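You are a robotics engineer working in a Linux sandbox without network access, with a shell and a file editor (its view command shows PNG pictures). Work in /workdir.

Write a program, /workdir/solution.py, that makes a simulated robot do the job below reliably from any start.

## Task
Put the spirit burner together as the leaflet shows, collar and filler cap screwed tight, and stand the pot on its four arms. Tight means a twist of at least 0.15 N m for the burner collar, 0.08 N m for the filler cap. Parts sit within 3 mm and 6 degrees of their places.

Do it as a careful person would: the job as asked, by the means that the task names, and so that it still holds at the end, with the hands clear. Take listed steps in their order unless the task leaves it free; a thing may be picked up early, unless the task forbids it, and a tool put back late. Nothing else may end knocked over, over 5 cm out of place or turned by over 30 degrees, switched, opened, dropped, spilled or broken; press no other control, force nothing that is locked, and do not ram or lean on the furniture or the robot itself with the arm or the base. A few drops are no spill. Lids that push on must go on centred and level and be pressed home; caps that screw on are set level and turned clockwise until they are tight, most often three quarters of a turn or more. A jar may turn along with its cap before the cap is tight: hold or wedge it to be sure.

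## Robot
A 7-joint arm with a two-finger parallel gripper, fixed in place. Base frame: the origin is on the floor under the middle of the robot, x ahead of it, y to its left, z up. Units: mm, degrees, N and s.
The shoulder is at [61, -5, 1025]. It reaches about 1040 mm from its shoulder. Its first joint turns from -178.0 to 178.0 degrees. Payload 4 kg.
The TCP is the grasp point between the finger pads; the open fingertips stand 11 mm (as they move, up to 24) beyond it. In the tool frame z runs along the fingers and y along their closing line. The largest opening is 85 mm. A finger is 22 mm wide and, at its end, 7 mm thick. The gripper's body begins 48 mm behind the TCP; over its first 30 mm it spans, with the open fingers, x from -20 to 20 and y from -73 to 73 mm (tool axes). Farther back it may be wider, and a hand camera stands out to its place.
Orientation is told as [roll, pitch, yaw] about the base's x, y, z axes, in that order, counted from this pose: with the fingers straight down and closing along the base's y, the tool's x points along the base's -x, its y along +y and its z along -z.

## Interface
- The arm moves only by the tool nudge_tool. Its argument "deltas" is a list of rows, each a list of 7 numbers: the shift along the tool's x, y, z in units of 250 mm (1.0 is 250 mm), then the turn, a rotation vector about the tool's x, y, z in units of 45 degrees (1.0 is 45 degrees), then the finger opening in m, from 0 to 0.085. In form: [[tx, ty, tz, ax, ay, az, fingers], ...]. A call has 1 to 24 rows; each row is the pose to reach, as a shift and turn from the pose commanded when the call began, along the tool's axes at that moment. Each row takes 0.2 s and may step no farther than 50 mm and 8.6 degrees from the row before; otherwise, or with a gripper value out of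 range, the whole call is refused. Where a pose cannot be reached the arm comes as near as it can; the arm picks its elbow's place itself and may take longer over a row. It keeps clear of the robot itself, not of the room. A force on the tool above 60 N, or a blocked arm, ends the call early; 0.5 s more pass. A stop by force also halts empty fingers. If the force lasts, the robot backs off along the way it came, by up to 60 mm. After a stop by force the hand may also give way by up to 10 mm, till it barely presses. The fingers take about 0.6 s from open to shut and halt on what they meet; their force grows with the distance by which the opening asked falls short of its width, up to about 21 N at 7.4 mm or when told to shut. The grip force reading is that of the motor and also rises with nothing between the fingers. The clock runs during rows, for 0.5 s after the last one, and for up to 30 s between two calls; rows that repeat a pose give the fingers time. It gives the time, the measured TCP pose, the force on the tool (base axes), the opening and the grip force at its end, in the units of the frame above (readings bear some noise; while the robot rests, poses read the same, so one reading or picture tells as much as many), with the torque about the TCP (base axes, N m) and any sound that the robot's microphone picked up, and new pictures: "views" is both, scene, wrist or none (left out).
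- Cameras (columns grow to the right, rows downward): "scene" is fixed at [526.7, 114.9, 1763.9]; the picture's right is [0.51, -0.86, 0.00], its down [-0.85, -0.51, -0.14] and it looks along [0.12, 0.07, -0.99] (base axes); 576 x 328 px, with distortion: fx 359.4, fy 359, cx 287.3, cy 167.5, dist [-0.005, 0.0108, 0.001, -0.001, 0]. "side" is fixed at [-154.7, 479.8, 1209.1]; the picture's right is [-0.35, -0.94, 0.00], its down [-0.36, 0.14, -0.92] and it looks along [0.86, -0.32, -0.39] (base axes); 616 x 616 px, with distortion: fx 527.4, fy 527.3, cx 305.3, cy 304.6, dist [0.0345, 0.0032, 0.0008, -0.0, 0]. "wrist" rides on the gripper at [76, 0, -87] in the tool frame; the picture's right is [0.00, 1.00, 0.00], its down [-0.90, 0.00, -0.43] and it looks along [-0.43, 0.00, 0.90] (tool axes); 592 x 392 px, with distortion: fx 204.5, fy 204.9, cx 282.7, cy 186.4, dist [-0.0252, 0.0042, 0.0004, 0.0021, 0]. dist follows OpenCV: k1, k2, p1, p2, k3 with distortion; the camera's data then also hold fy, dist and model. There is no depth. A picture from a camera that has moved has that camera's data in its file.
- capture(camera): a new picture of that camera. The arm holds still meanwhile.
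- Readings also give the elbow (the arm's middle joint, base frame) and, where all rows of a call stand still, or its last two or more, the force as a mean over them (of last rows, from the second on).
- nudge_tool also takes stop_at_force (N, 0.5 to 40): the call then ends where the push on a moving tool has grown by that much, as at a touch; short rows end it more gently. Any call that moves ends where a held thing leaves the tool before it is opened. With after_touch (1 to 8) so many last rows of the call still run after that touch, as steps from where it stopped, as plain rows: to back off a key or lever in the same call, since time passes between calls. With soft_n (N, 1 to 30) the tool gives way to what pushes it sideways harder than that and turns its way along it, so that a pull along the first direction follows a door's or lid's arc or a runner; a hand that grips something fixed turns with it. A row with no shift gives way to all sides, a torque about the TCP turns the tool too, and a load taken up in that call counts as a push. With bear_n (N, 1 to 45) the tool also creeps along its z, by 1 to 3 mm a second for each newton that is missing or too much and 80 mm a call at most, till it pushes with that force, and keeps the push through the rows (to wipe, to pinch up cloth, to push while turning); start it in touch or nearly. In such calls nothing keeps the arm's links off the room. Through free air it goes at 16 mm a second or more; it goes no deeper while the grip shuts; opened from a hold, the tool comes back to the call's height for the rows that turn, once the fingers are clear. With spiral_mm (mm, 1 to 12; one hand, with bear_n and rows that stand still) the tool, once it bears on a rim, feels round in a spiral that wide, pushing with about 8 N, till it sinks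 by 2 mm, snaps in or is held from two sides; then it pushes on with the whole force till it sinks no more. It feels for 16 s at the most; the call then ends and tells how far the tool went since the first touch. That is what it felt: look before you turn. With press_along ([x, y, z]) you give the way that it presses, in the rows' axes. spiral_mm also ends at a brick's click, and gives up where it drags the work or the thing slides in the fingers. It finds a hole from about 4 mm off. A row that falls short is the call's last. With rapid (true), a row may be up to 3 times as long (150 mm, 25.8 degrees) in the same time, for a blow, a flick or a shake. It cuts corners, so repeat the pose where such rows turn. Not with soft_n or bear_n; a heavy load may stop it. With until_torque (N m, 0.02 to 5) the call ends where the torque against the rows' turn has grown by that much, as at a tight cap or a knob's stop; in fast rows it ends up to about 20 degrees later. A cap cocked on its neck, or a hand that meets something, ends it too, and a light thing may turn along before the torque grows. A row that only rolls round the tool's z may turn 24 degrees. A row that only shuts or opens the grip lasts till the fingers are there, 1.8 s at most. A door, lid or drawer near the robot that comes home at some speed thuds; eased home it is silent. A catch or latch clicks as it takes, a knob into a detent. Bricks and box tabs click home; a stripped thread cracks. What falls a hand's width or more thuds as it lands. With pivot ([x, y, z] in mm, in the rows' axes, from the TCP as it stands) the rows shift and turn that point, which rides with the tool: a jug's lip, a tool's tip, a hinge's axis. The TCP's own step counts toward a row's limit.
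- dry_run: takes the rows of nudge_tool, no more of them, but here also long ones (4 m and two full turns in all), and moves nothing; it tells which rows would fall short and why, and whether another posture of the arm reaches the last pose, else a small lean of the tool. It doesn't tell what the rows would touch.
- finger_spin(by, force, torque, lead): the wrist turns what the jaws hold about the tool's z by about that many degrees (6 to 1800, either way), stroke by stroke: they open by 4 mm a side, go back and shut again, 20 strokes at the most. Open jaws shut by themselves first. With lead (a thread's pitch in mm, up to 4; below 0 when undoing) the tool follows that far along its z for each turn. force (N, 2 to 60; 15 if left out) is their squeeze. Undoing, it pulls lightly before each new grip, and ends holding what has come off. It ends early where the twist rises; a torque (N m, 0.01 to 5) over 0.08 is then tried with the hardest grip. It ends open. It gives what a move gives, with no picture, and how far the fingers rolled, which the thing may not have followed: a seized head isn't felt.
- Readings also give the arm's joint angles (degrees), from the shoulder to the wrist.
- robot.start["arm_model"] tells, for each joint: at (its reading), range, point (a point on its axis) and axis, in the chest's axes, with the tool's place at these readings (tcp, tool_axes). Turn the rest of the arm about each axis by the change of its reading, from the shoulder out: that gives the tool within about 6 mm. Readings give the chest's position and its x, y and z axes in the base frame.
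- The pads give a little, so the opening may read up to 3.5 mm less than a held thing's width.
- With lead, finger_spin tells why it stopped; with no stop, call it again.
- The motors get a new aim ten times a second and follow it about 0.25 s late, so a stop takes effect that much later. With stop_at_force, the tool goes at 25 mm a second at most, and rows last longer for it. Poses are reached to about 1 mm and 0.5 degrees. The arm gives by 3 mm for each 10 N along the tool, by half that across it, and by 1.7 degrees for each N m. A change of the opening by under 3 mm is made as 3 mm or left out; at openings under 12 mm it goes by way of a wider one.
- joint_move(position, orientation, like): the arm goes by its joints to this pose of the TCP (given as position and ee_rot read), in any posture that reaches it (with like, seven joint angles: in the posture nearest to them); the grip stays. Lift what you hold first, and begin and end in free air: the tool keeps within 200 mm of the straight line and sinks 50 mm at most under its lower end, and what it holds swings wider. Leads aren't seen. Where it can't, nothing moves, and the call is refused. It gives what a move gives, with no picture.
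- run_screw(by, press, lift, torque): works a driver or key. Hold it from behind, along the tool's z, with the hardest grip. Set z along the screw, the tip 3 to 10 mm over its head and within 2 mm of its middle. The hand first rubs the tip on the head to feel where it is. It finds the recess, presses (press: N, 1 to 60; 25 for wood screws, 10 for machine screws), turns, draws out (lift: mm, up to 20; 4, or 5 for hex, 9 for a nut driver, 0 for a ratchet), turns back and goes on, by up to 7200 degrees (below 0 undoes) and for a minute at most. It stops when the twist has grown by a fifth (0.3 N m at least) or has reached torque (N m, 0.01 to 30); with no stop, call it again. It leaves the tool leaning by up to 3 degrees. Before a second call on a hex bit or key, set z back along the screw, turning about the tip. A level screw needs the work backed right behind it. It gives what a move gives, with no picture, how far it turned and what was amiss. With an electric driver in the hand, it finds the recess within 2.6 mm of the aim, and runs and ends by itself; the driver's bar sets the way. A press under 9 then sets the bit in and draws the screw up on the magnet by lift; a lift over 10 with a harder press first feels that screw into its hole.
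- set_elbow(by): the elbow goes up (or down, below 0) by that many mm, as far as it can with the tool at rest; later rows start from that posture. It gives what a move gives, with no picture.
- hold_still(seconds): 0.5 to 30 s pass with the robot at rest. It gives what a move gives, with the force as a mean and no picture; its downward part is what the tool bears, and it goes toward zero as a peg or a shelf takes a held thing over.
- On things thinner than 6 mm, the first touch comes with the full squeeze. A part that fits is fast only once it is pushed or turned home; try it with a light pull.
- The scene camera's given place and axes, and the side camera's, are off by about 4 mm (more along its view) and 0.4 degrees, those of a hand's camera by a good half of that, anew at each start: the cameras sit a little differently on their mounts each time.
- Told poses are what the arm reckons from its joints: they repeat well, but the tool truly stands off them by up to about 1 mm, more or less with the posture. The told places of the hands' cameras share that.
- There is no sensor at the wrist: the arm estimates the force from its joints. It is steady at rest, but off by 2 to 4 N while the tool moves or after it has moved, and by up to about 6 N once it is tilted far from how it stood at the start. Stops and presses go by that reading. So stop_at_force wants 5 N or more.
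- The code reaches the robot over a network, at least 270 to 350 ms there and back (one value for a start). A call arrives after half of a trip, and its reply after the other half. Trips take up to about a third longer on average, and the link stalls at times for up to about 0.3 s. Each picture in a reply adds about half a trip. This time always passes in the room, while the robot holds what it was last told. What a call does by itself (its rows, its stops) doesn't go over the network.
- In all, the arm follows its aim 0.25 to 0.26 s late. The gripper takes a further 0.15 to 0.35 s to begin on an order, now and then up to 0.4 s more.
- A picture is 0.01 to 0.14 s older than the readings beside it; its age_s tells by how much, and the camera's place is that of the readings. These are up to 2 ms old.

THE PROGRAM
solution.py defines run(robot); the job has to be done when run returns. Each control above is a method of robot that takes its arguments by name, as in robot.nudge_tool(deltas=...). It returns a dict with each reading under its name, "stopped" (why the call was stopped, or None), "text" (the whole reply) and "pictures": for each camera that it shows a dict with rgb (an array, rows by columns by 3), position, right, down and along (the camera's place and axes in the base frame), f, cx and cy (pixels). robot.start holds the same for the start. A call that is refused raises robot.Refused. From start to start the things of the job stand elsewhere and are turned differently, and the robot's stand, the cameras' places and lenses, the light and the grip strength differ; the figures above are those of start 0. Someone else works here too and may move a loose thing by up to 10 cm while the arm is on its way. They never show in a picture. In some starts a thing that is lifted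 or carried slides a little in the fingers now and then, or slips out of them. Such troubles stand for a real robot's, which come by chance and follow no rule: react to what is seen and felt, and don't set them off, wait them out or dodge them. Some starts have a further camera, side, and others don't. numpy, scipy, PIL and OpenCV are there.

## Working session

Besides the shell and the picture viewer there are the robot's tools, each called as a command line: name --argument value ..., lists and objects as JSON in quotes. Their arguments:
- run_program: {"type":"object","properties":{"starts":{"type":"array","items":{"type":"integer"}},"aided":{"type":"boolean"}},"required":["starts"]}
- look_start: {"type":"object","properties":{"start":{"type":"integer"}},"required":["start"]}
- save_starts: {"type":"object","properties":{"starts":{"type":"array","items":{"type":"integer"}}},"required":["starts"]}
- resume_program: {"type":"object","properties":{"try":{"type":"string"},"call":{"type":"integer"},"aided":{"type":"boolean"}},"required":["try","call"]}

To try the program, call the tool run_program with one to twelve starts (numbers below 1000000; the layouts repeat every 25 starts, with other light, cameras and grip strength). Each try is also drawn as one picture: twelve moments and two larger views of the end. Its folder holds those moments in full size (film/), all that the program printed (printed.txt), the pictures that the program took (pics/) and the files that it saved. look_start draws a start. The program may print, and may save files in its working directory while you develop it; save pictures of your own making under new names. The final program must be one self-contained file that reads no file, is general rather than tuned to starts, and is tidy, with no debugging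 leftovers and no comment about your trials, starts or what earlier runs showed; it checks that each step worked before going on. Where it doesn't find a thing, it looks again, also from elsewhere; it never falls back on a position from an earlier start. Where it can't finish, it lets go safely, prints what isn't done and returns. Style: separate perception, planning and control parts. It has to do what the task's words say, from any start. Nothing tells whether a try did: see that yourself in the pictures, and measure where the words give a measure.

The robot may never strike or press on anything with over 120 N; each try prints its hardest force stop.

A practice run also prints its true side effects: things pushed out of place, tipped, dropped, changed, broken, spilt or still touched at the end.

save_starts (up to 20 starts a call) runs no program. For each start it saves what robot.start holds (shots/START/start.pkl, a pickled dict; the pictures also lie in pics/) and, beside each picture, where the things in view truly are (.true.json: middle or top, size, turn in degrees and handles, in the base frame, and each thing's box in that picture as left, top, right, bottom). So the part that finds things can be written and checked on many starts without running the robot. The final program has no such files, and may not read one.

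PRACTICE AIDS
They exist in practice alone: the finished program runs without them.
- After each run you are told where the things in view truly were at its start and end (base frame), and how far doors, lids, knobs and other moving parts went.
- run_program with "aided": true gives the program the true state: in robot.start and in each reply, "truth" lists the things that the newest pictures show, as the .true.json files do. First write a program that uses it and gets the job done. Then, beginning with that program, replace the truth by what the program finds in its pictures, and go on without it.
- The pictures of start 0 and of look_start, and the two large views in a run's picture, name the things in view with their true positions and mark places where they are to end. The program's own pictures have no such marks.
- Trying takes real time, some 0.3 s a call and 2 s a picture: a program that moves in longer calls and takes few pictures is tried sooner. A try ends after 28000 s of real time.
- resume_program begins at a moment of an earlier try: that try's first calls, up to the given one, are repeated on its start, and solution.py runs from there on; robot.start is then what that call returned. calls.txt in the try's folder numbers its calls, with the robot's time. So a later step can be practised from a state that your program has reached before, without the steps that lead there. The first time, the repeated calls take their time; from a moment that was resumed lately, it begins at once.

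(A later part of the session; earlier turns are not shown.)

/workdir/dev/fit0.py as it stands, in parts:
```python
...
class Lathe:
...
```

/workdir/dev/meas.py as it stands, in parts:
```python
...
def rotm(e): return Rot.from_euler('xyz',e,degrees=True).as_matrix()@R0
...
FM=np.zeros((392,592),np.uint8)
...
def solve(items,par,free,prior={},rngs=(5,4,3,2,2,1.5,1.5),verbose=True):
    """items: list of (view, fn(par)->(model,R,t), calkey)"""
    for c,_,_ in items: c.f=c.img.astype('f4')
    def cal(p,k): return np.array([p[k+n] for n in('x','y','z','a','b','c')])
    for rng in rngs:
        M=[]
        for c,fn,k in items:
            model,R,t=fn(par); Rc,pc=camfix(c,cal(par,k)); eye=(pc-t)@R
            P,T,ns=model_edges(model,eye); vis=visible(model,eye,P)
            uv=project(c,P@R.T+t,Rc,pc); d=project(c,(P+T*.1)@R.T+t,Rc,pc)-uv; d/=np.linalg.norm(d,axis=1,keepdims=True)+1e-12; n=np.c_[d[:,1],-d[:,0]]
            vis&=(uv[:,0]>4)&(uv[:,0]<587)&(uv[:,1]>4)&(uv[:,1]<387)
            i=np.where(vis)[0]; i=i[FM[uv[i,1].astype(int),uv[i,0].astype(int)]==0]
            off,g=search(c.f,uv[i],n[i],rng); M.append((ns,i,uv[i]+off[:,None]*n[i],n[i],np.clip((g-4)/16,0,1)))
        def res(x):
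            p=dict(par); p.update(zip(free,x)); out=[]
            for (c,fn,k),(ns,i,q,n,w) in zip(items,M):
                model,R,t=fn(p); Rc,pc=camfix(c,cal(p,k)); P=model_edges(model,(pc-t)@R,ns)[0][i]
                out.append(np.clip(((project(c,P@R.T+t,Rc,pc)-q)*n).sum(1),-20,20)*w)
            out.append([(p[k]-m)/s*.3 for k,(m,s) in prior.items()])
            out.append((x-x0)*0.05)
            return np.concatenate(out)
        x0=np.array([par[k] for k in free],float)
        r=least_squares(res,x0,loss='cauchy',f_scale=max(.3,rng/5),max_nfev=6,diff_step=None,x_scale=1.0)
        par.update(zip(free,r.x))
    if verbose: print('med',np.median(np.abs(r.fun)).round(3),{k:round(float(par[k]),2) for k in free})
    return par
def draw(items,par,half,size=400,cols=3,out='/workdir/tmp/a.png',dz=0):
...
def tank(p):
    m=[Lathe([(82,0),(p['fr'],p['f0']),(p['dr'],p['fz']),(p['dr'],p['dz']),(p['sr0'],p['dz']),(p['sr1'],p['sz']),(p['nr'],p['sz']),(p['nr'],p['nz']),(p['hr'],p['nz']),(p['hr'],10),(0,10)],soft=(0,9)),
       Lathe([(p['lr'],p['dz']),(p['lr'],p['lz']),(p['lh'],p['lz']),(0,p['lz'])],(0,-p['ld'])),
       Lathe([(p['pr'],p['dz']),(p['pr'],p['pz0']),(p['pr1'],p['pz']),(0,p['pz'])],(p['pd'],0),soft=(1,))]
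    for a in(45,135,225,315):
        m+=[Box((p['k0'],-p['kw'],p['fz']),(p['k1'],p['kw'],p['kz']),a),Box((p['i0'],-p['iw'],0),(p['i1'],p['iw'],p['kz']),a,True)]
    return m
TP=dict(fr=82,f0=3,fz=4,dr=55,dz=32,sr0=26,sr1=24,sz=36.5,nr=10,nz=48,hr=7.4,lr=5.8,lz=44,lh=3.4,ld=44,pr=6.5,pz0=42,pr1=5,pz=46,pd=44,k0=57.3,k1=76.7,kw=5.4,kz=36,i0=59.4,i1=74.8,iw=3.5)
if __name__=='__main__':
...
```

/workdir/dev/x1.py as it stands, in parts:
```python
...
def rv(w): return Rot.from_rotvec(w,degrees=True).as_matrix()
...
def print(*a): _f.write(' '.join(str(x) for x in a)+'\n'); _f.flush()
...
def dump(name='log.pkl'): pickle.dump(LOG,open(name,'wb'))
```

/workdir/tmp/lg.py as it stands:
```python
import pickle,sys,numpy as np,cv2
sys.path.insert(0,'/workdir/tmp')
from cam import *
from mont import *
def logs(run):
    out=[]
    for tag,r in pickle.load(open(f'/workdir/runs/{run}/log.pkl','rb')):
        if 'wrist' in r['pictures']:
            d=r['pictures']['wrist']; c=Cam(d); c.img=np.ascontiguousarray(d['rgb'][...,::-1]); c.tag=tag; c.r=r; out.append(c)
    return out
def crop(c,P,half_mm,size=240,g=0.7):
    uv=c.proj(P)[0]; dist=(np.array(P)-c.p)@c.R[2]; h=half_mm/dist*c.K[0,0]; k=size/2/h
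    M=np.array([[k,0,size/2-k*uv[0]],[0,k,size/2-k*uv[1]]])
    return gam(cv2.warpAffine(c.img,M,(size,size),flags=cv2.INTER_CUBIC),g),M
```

View /workdir/tmp/a.png

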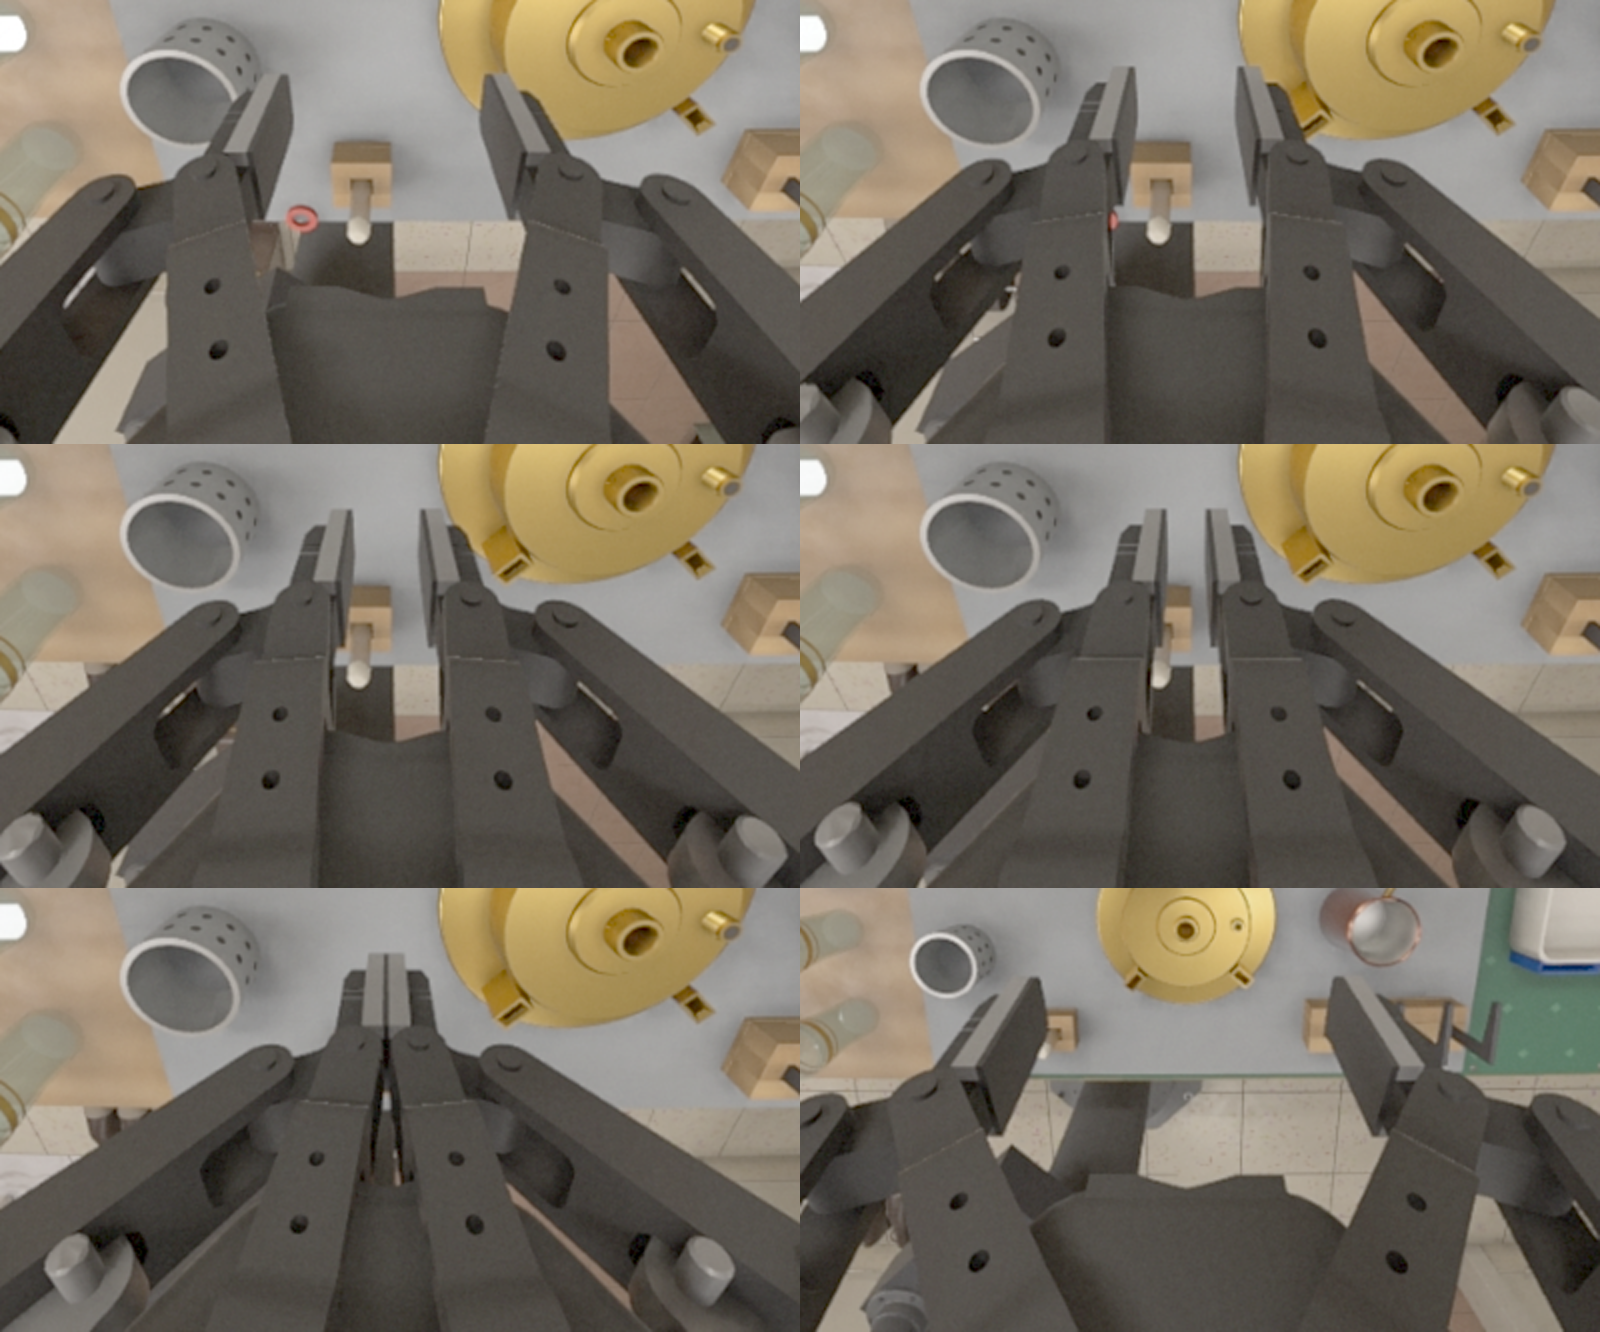

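View /workdir/tmp/b.png

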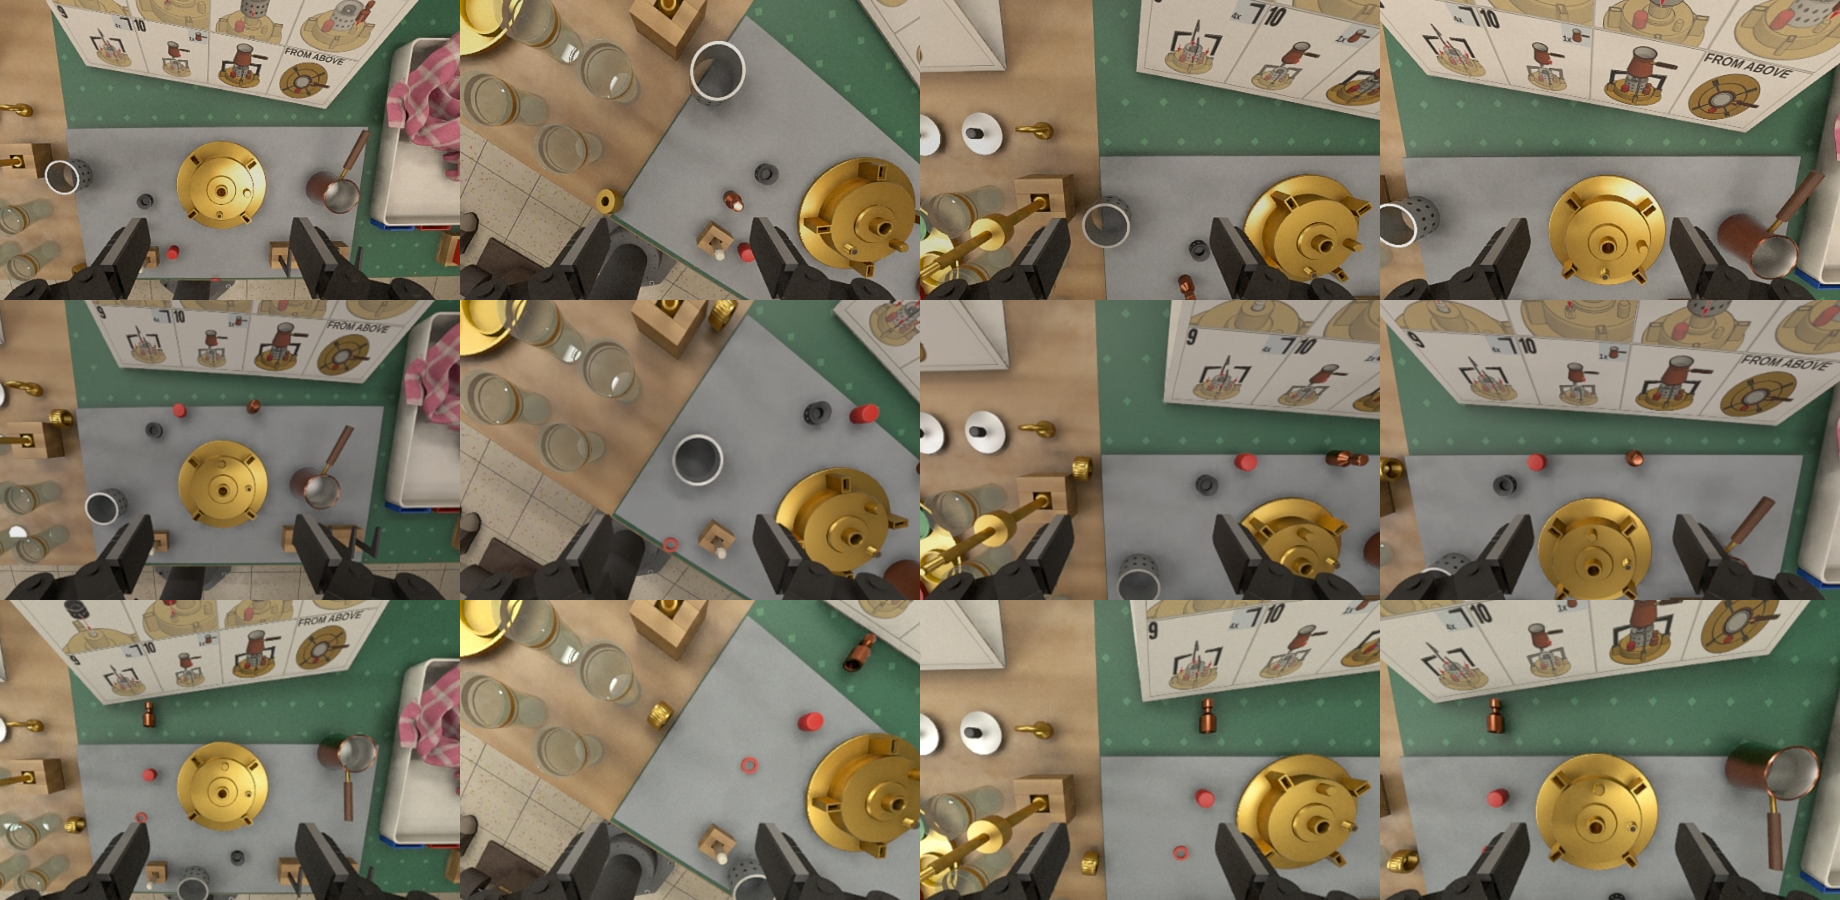

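```bash
cd /workdir/dev; python3 - <<'E'
s=open('meas.py').read()
s=s.replace("Lathe([(82,0),(p['fr'],p['f0']),(p['dr'],p['fz']),","Lathe([(p['fr'],0),(p['fr'],p['f0']),(p['dr'],p['fz']),")
s=s.replace("TP=dict(fr=82,f0=3,fz=4,dr=55,dz=32,sr0=26,sr1=24,sz=36.5,nr=10,nz=48,hr=7.4,lr=5.8,lz=44,lh=3.4,ld=44,pr=6.5,pz0=42,pr1=5,pz=46,pd=44,k0=57.3,k1=76.7,kw=5.4,kz=36,i0=59.4,i1=74.8,iw=3.5)","TP=dict(fr=82.3,f0=7,fz=2,dr=55.1,dz=32,sr0=26.2,sr1=24,sz=36.6,nr=10,nz=48,hr=7.5,lr=6,lz=43.5,lh=3.4,ld=44,pr=6.6,pz0=41,pr1=5.1,pz=46,pd=44,k0=57.7,k1=77,kw=5.4,kz=36,i0=59.7,i1=75.2,iw=3.6)")
s=s.replace("i=i[FM[uv[i,1].astype(int),uv[i,0].astype(int)]==0]","i=i if getattr(fn,'hand',0) else i[FM[uv[i,1].astype(int),uv[i,0].astype(int)]==0]")
open('meas.py','w').write(s)
E
cat > m5.py <<'E'
from meas import *
import pickle
from multiprocessing import Pool
def pads(p,w,k):
    e=p['e'+k]; return [Box((-p['px'],w/2+p['d'+k],e-p['pl']),(p['px'],w/2+p['pt'],e)),Box((-p['px'],-w/2-p['pt'],e-p['pl']),(p['px'],-w/2-p['d'+k],e))]
def one(s):
    L=logs(f'008_start{s}'); t=[t for t in L[0].r['truth'] if t['name']=='spirit tank'][0]
    par=dict(TP,X=t['centre'][0],Y=t['centre'][1],Zt=737,yaw=t['yaw'],**{'c'+n:0 for n in'xyzabc'})
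    pr={'c'+n:(0,3 if n in'xyz' else .3) for n in'xyzabc'}; cal=list(pr)
    fn=lambda p:(tank(p),rv([0,0,p['yaw']]),np.array([p['X'],p['Y'],p['Zt']]))
    items=[(c,fn,'c') for c in L if c.tag in('cal','first')]
    solve(items,par,['X','Y','yaw']+cal,pr,rngs=(10,8,6,5,4,3,2,2),verbose=False)
    its=[];free=['px','pt','pl'];par.update(px=11,pt=7,pl=37.5)
    for c in [c for c in L if c.tag=='cal'][:1]+[c for c in L if c.tag=='grip'][:4]:
        w=c.r['gripper_width']; k=str(round(w)); par['e'+k]=11+.95*(np.sqrt(57.15**2-(w/2-4.9)**2)-43.04); par['d'+k]=0; free+=['e'+k,'d'+k]
        def f(p,c=c,w=w,k=k): 
            R=rotm(c.r['ee_rot']); return pads(p,w,k),R,np.array(c.r['position'])+R@[p['ox'],p['oy'],0]
        f.hand=1; its.append((c,f,'c'))
    par.update(ox=0,oy=0)
    solve(its,par,free[3:]+['oy'],rngs=(3,2),verbose=False); solve(its,par,free+['oy'],rngs=(2,1.5,1.5),verbose=False)
    if s==4: draw(its[:4],par,70,700,2)
    return s,t,par,free
if __name__=='__main__':
    out={}
    for s,t,par,free in Pool(2).map(one,[3,4,6,8,10,14,17,18,19,20,22,23]):
        out[s]=par
        print(s,np.round([par['X']-t['centre'][0],par['Y']-t['centre'][1],par['yaw']-t['yaw']],1),np.round([par['c'+n] for n in'xyzabc'],2),np.round([par[k] for k in free+['oy']],1).tolist())
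    pickle.dump(out,open('/workdir/tmp/cal8.pkl','wb'))
E
OMP_NUM_THREADS=1 python3 m5.py
```

```text
3 [-0.2 -0.5  0.8] [ 1.59  0.51 -4.28 -0.26 -0.02 -0.68] [11.4, 7.1, 38.3, 10.6, 1.4, 18.4, 0.9, 22.6, 0.5, 23.3, 0.3, 23.3, 0.2, -0.1]
4 [0.4 0.2 0.2] [ 0.   -0.08 -5.52 -0.04  0.2   0.06] [11.2, 7.2, 38.2, 10.5, 1.1, 18.6, 0.9, 23.3, 0.6, 23.9, 0.3, 24.0, 0.3, -0.1]
6 [-0.7 -0.3  0.3] [ 2.53 -1.53 -3.33 -0.08  0.03 -0.1 ] [11.2, 7.2, 38.1, 10.4, 1.0, 18.7, 1.0, 23.1, 0.6, 23.9, 0.4, 24.0, 0.3, 0.0]
8 [ 0.  -0.1  0.4] [ 2.84  0.12 -3.    0.03 -0.05 -0.64] [11.3, 7.2, 38.0, 10.4, 1.2, 18.5, 1.0, 22.9, 0.5, 23.6, 0.4, 23.7, 0.1, -0.0]
10 [ 0.7 -0.   0.2] [ 1.05 -0.89 -0.69 -0.03 -0.29 -0.48] [11.2, 7.1, 38.0, 11.4, 1.0, 19.6, 0.9, 24.1, 0.4, 24.8, 0.3, 25.1, 0.1, -0.1]
14 [-0.3 -0.1  0.3] [ 4.23 -0.65 -1.52  0.29  0.02 -0.45] [11.2, 7.1, 38.2, 10.5, 1.1, 18.7, 0.8, 23.1, 0.3, 23.9, 0.3, 24.1, 0.0, 0.0]
17 [-1.3  0.6  0.3] [ 3.72  3.41  1.4  -0.23  0.08 -0.07] [11.1, 7.2, 38.0, 9.9, 1.0, 18.1, 0.8, 22.7, 0.5, 23.4, 0.3, 23.7, 0.3, 0.1]
18 [ 0.4 -0.6 -0.2] [ 0.66  1.47  1.41 -0.17  0.02 -0.02] [11.3, 7.3, 38.2, 10.6, 1.0, 18.8, 0.9, 23.3, 0.6, 24.1, 0.3, 24.4, 0.3, 0.1]
19 [-0.1  0.1  0.1] [ 0.19 -1.41  0.7  -0.27 -0.07 -0.14] [11.1, 7.3, 37.9, 10.3, 1.0, 18.4, 0.9, 23.0, 0.6, 23.8, 0.3, 23.8, 0.3, -0.0]
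20 [-0.2  0.1  0.7] [ 2.95 -2.12 -1.48 -0.09 -0.02 -0.58] [11.3, 7.1, 37.8, 10.0, 0.8, 18.2, 0.8, 22.6, 0.5, 23.2, 0.2, 23.5, 0.2, 0.1]
22 [-0.6  0.2  0.6] [ 1.24 -0.17  1.45 -0.04  0.06 -0.37] [11.2, 7.2, 38.0, 10.1, 1.0, 18.3, 0.8, 22.7, 0.5, 23.4, 0.3, 23.7, 0.3, -0.1]
23 [-0.3 -0.1  0.7] [-0.24 -1.45 -1.82 -0.25 -0.18 -0.74] [11.3, 7.2, 37.8, 10.7, 0.9, 19.0, 0.9, 23.4, 0.6, 24.1, 0.3, 24.2, 0.3, -0.2]
```

View /workdir/tmp/a.png

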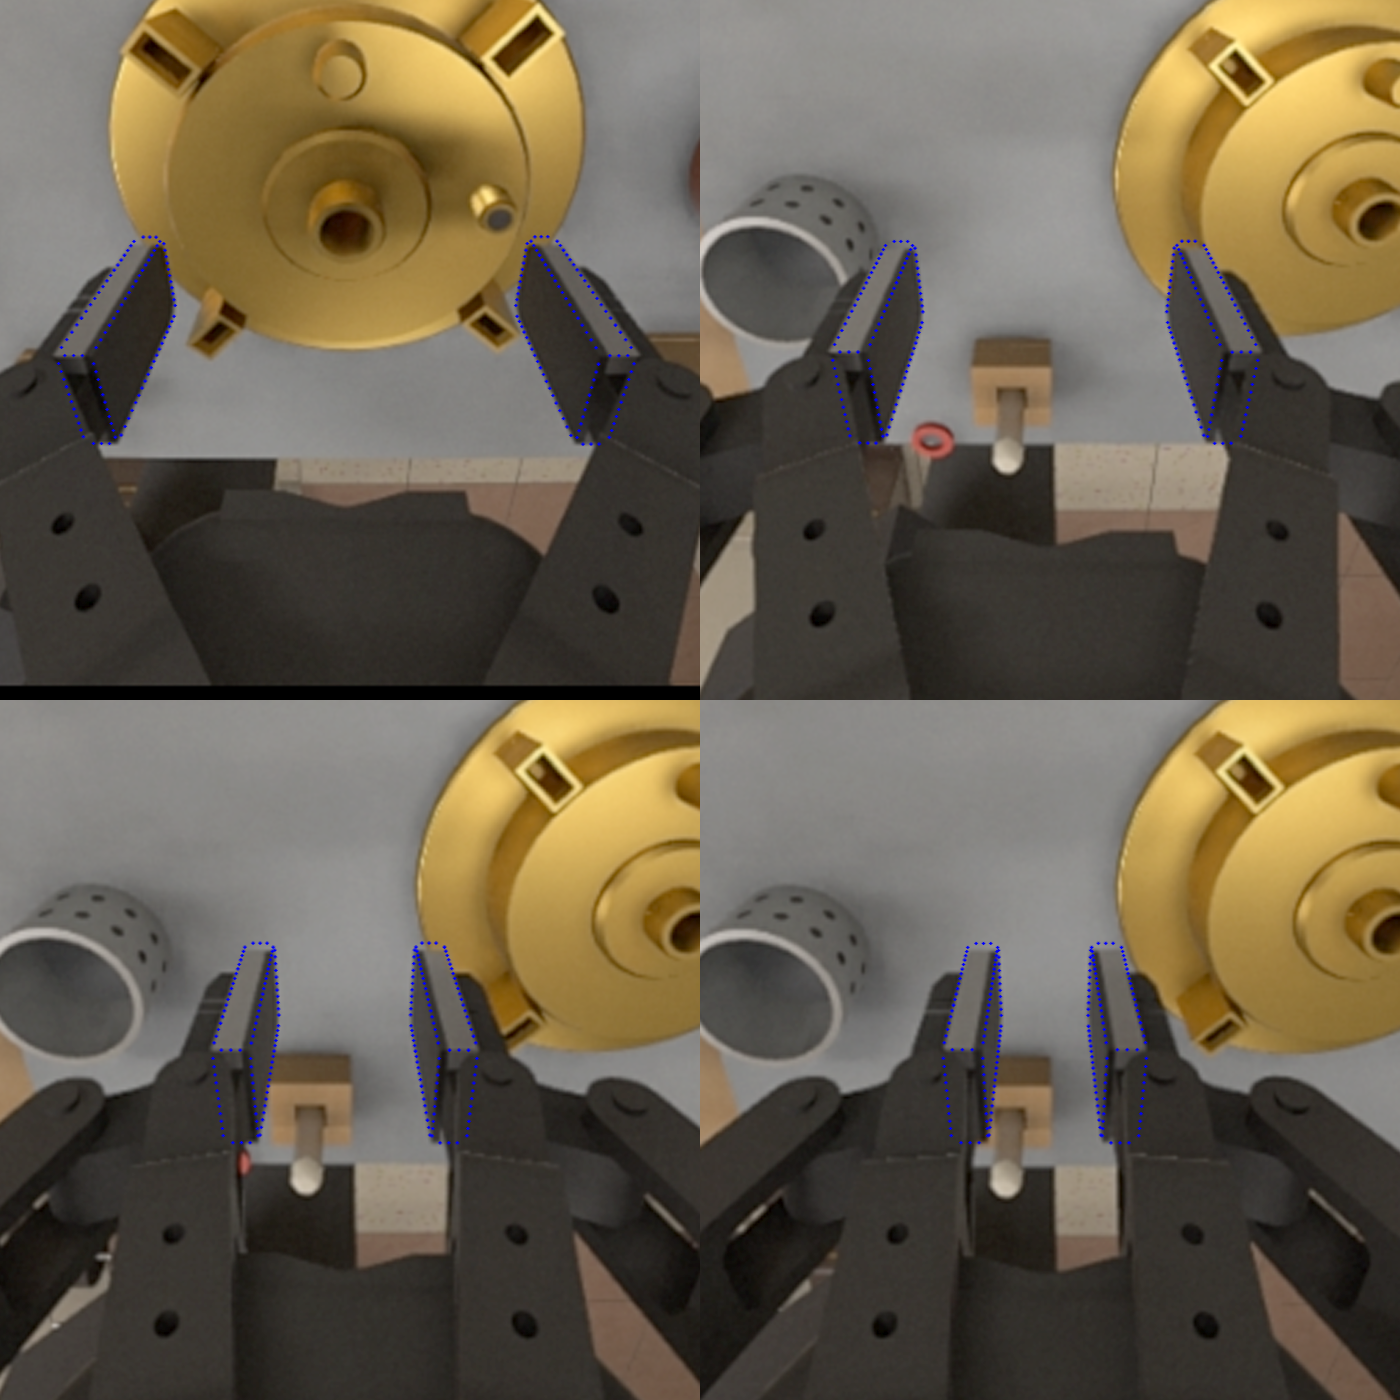

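```bash
cd /workdir; ls; ls dev tmp runs; cat dev/x1.py
```

```text
dev
pics
runs
shots
solution.py
start0
tmp
dev:
e1.py
e2.py
e3.py
fit0.py
m2.py
m3.py
m4.py
m5.py
meas.py
x0.py
x1.py

runs:
002_start1
004_start1
005_start1
006_start0
007_start13
007_start2
007_start24
007_start5
008_start10
008_start14
008_start17
008_start18
008_start19
008_start20
008_start22
008_start23
008_start3
008_start4
008_start6
008_start8

tmp:
a.png
all.py
b.png
cal8.pkl
cam.py
lg.py
mont.py
scenes.png
sides.png
tab.py
import numpy as np, cv2, json, pickle, time
from scipy.spatial.transform import Rotation as Rot
R0=np.diag([-1.,1.,-1.])
Z=np.array([0,0,1.])
U=np.array([1,-1,0])/2**.5; V=np.array([1,1,0])/2**.5
def rotm(e): return Rot.from_euler('xyz',e,degrees=True).as_matrix()@R0
def eul(R): return Rot.from_matrix(R@R0.T).as_euler('xyz',degrees=True)
def rv(w): return Rot.from_rotvec(w,degrees=True).as_matrix()
def vr(R): return Rot.from_matrix(R).as_rotvec(degrees=True)
def Ry(t): return rv([0,t,0])
def Rz(t): return rv([0,0,t])
def wrap(a): return (a+180)%360-180
def down(h): return Rz(h)@np.diag([1.,-1,-1])
def split(R):
    z=R[:,2]; ax=np.cross(-Z,z); n=np.linalg.norm(ax)
    t=ax/n*np.degrees(np.arctan2(n,-z[2])) if n>1e-9 else np.zeros(3)
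    x=rv(-t)@R[:,0]
    return t,np.degrees(np.arctan2(x[1],x[0]))
SH=np.array([60,0,1025.])
def az(p): return np.degrees(np.arctan2(p[1],p[0]-60))
def reach(p,R): return np.linalg.norm(p-309.5*R[:,2]-SH)
CAM=np.array([76,0,-87.]); LOOK=np.array([-0.4306,0,0.9025])
LOG=[]
_f=open('log.txt','a')
def print(*a): _f.write(' '.join(str(x) for x in a)+'\n'); _f.flush()
class A:
    def __init__(s,robot):
        s.r=robot; s.truth={}; s.arms=[]; s.note(robot.start); s.sync(); s.g=min(0.085,s.last['gripper_width']/1000); s.t0=time.time()
    def note(s,r,tag=''):
        s.last=r
        for t in r.get('truth',[]) or []:
            s.truth[t['name']]=t
        arms=[t for t in r.get('truth',[]) or [] if t['name']=='pot arm']
        if arms: s.arms=arms
        if r.get('pictures'): LOG.append((tag,r))
        return r
    def meas(s): return np.array(s.last['position']),rotm(s.last['ee_rot'])
    def sync(s): s.p,s.R=s.meas()
    def say(s,tag):
        r=s.last
        print(f"{r['time_s']:.1f}/{time.time()-s.t0:.0f}",tag,np.round(s.p,1),'err',np.round(r['position']-s.p,1),np.round(vr(s.meas()[1]@s.R.T),1),r['stopped'] or '','F',r.get('mean force') or r['ft_force'],r['moment'],'w',r['gripper_width'],r['grip_force'],np.round(r['joint angles']).astype(int), *[l for l in r['text'].split('\n') if l.split(':')[0] not in('time_s','position','ee_rot','ft_force','mean force','moment','gripper_width','grip_force','joint angles','elbow',"joints allow a turn about the tool's z of",'chest position','chest axes')])
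    def rows(s,ways,step,turn):
        out=[]; p,R=s.p,s.R; j7=None
        for q,S in ways:
            q=np.array(q,float); S=R if S is None else S
            t0,h0=split(R); t1,h1=split(S)
            if j7 is None: j7=s.last['joint angles'][6]; j7=j7+wrap(h0-az(p)-j7)
            j1=wrap(h1-az(q)); dh=(j1+az(q))-(j7+az(p)); j7=j1
            n=int(max(1,np.ceil(np.linalg.norm(q-p)/step),np.ceil(np.hypot(dh,np.linalg.norm(t1-t0))/turn)))
            for i in range(1,n+1): k=i/n; out.append((p+(q-p)*k,rv(t0+(t1-t0)*k)@down(h0+dh*k)))
            p,R=q,S
        return out
    def path(s,ways,g=None,views='none',tag='',step=48,turn=8.2,hold=1,free=True,**k):
        if g is not None: s.g=g/1000
        P=s.rows(ways,step,turn); P+=[P[-1]]*hold
        while P:
            part,P=P[:24],P[24:]
            rows=[[float(x) for x in list(s.R.T@(p-s.p)/250)+list(vr(s.R.T@R)/45)+[s.g]] for p,R in part]
            s.note(s.r.nudge_tool(deltas=rows,views='none' if P else views,**k),tag)
            s.p,s.R=part[-1]
            s.say(tag)
            p,R=s.meas()
            if s.last['stopped'] or (free and (np.linalg.norm(p-s.p)>3 or np.linalg.norm(vr(R@s.R.T))>2)):
                print('   SHORT'); s.sync(); break
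        return s.last
    def go(s,p=None,R=None,**k): return s.path([(s.p if p is None else p,R)],**k)
    def hop(s,p,R,z=880,**k):
        ways=[]
        if s.p[2]<z: ways.append((np.r_[s.p[:2],z],None))
        if p[2]<z: ways.append((np.r_[p[:2],z],R))
        return s.path(ways+[(p,R)],**k)
    def call(s,name,tag='',**k):
        s.note(getattr(s.r,name)(**k),tag); s.sync(); s.say(name+' '+tag); return s.last
def view(T,h,pitch,zmin):
    R=down(h)@Ry(-(pitch-25.5)); d=R@LOOK
    for dist in range(90,300,5):
        p=T-d*dist-R@CAM
        if p[2]>zmin: break
    return p,R
def dump(name='log.pkl'): pickle.dump(LOG,open(name,'wb'))
```

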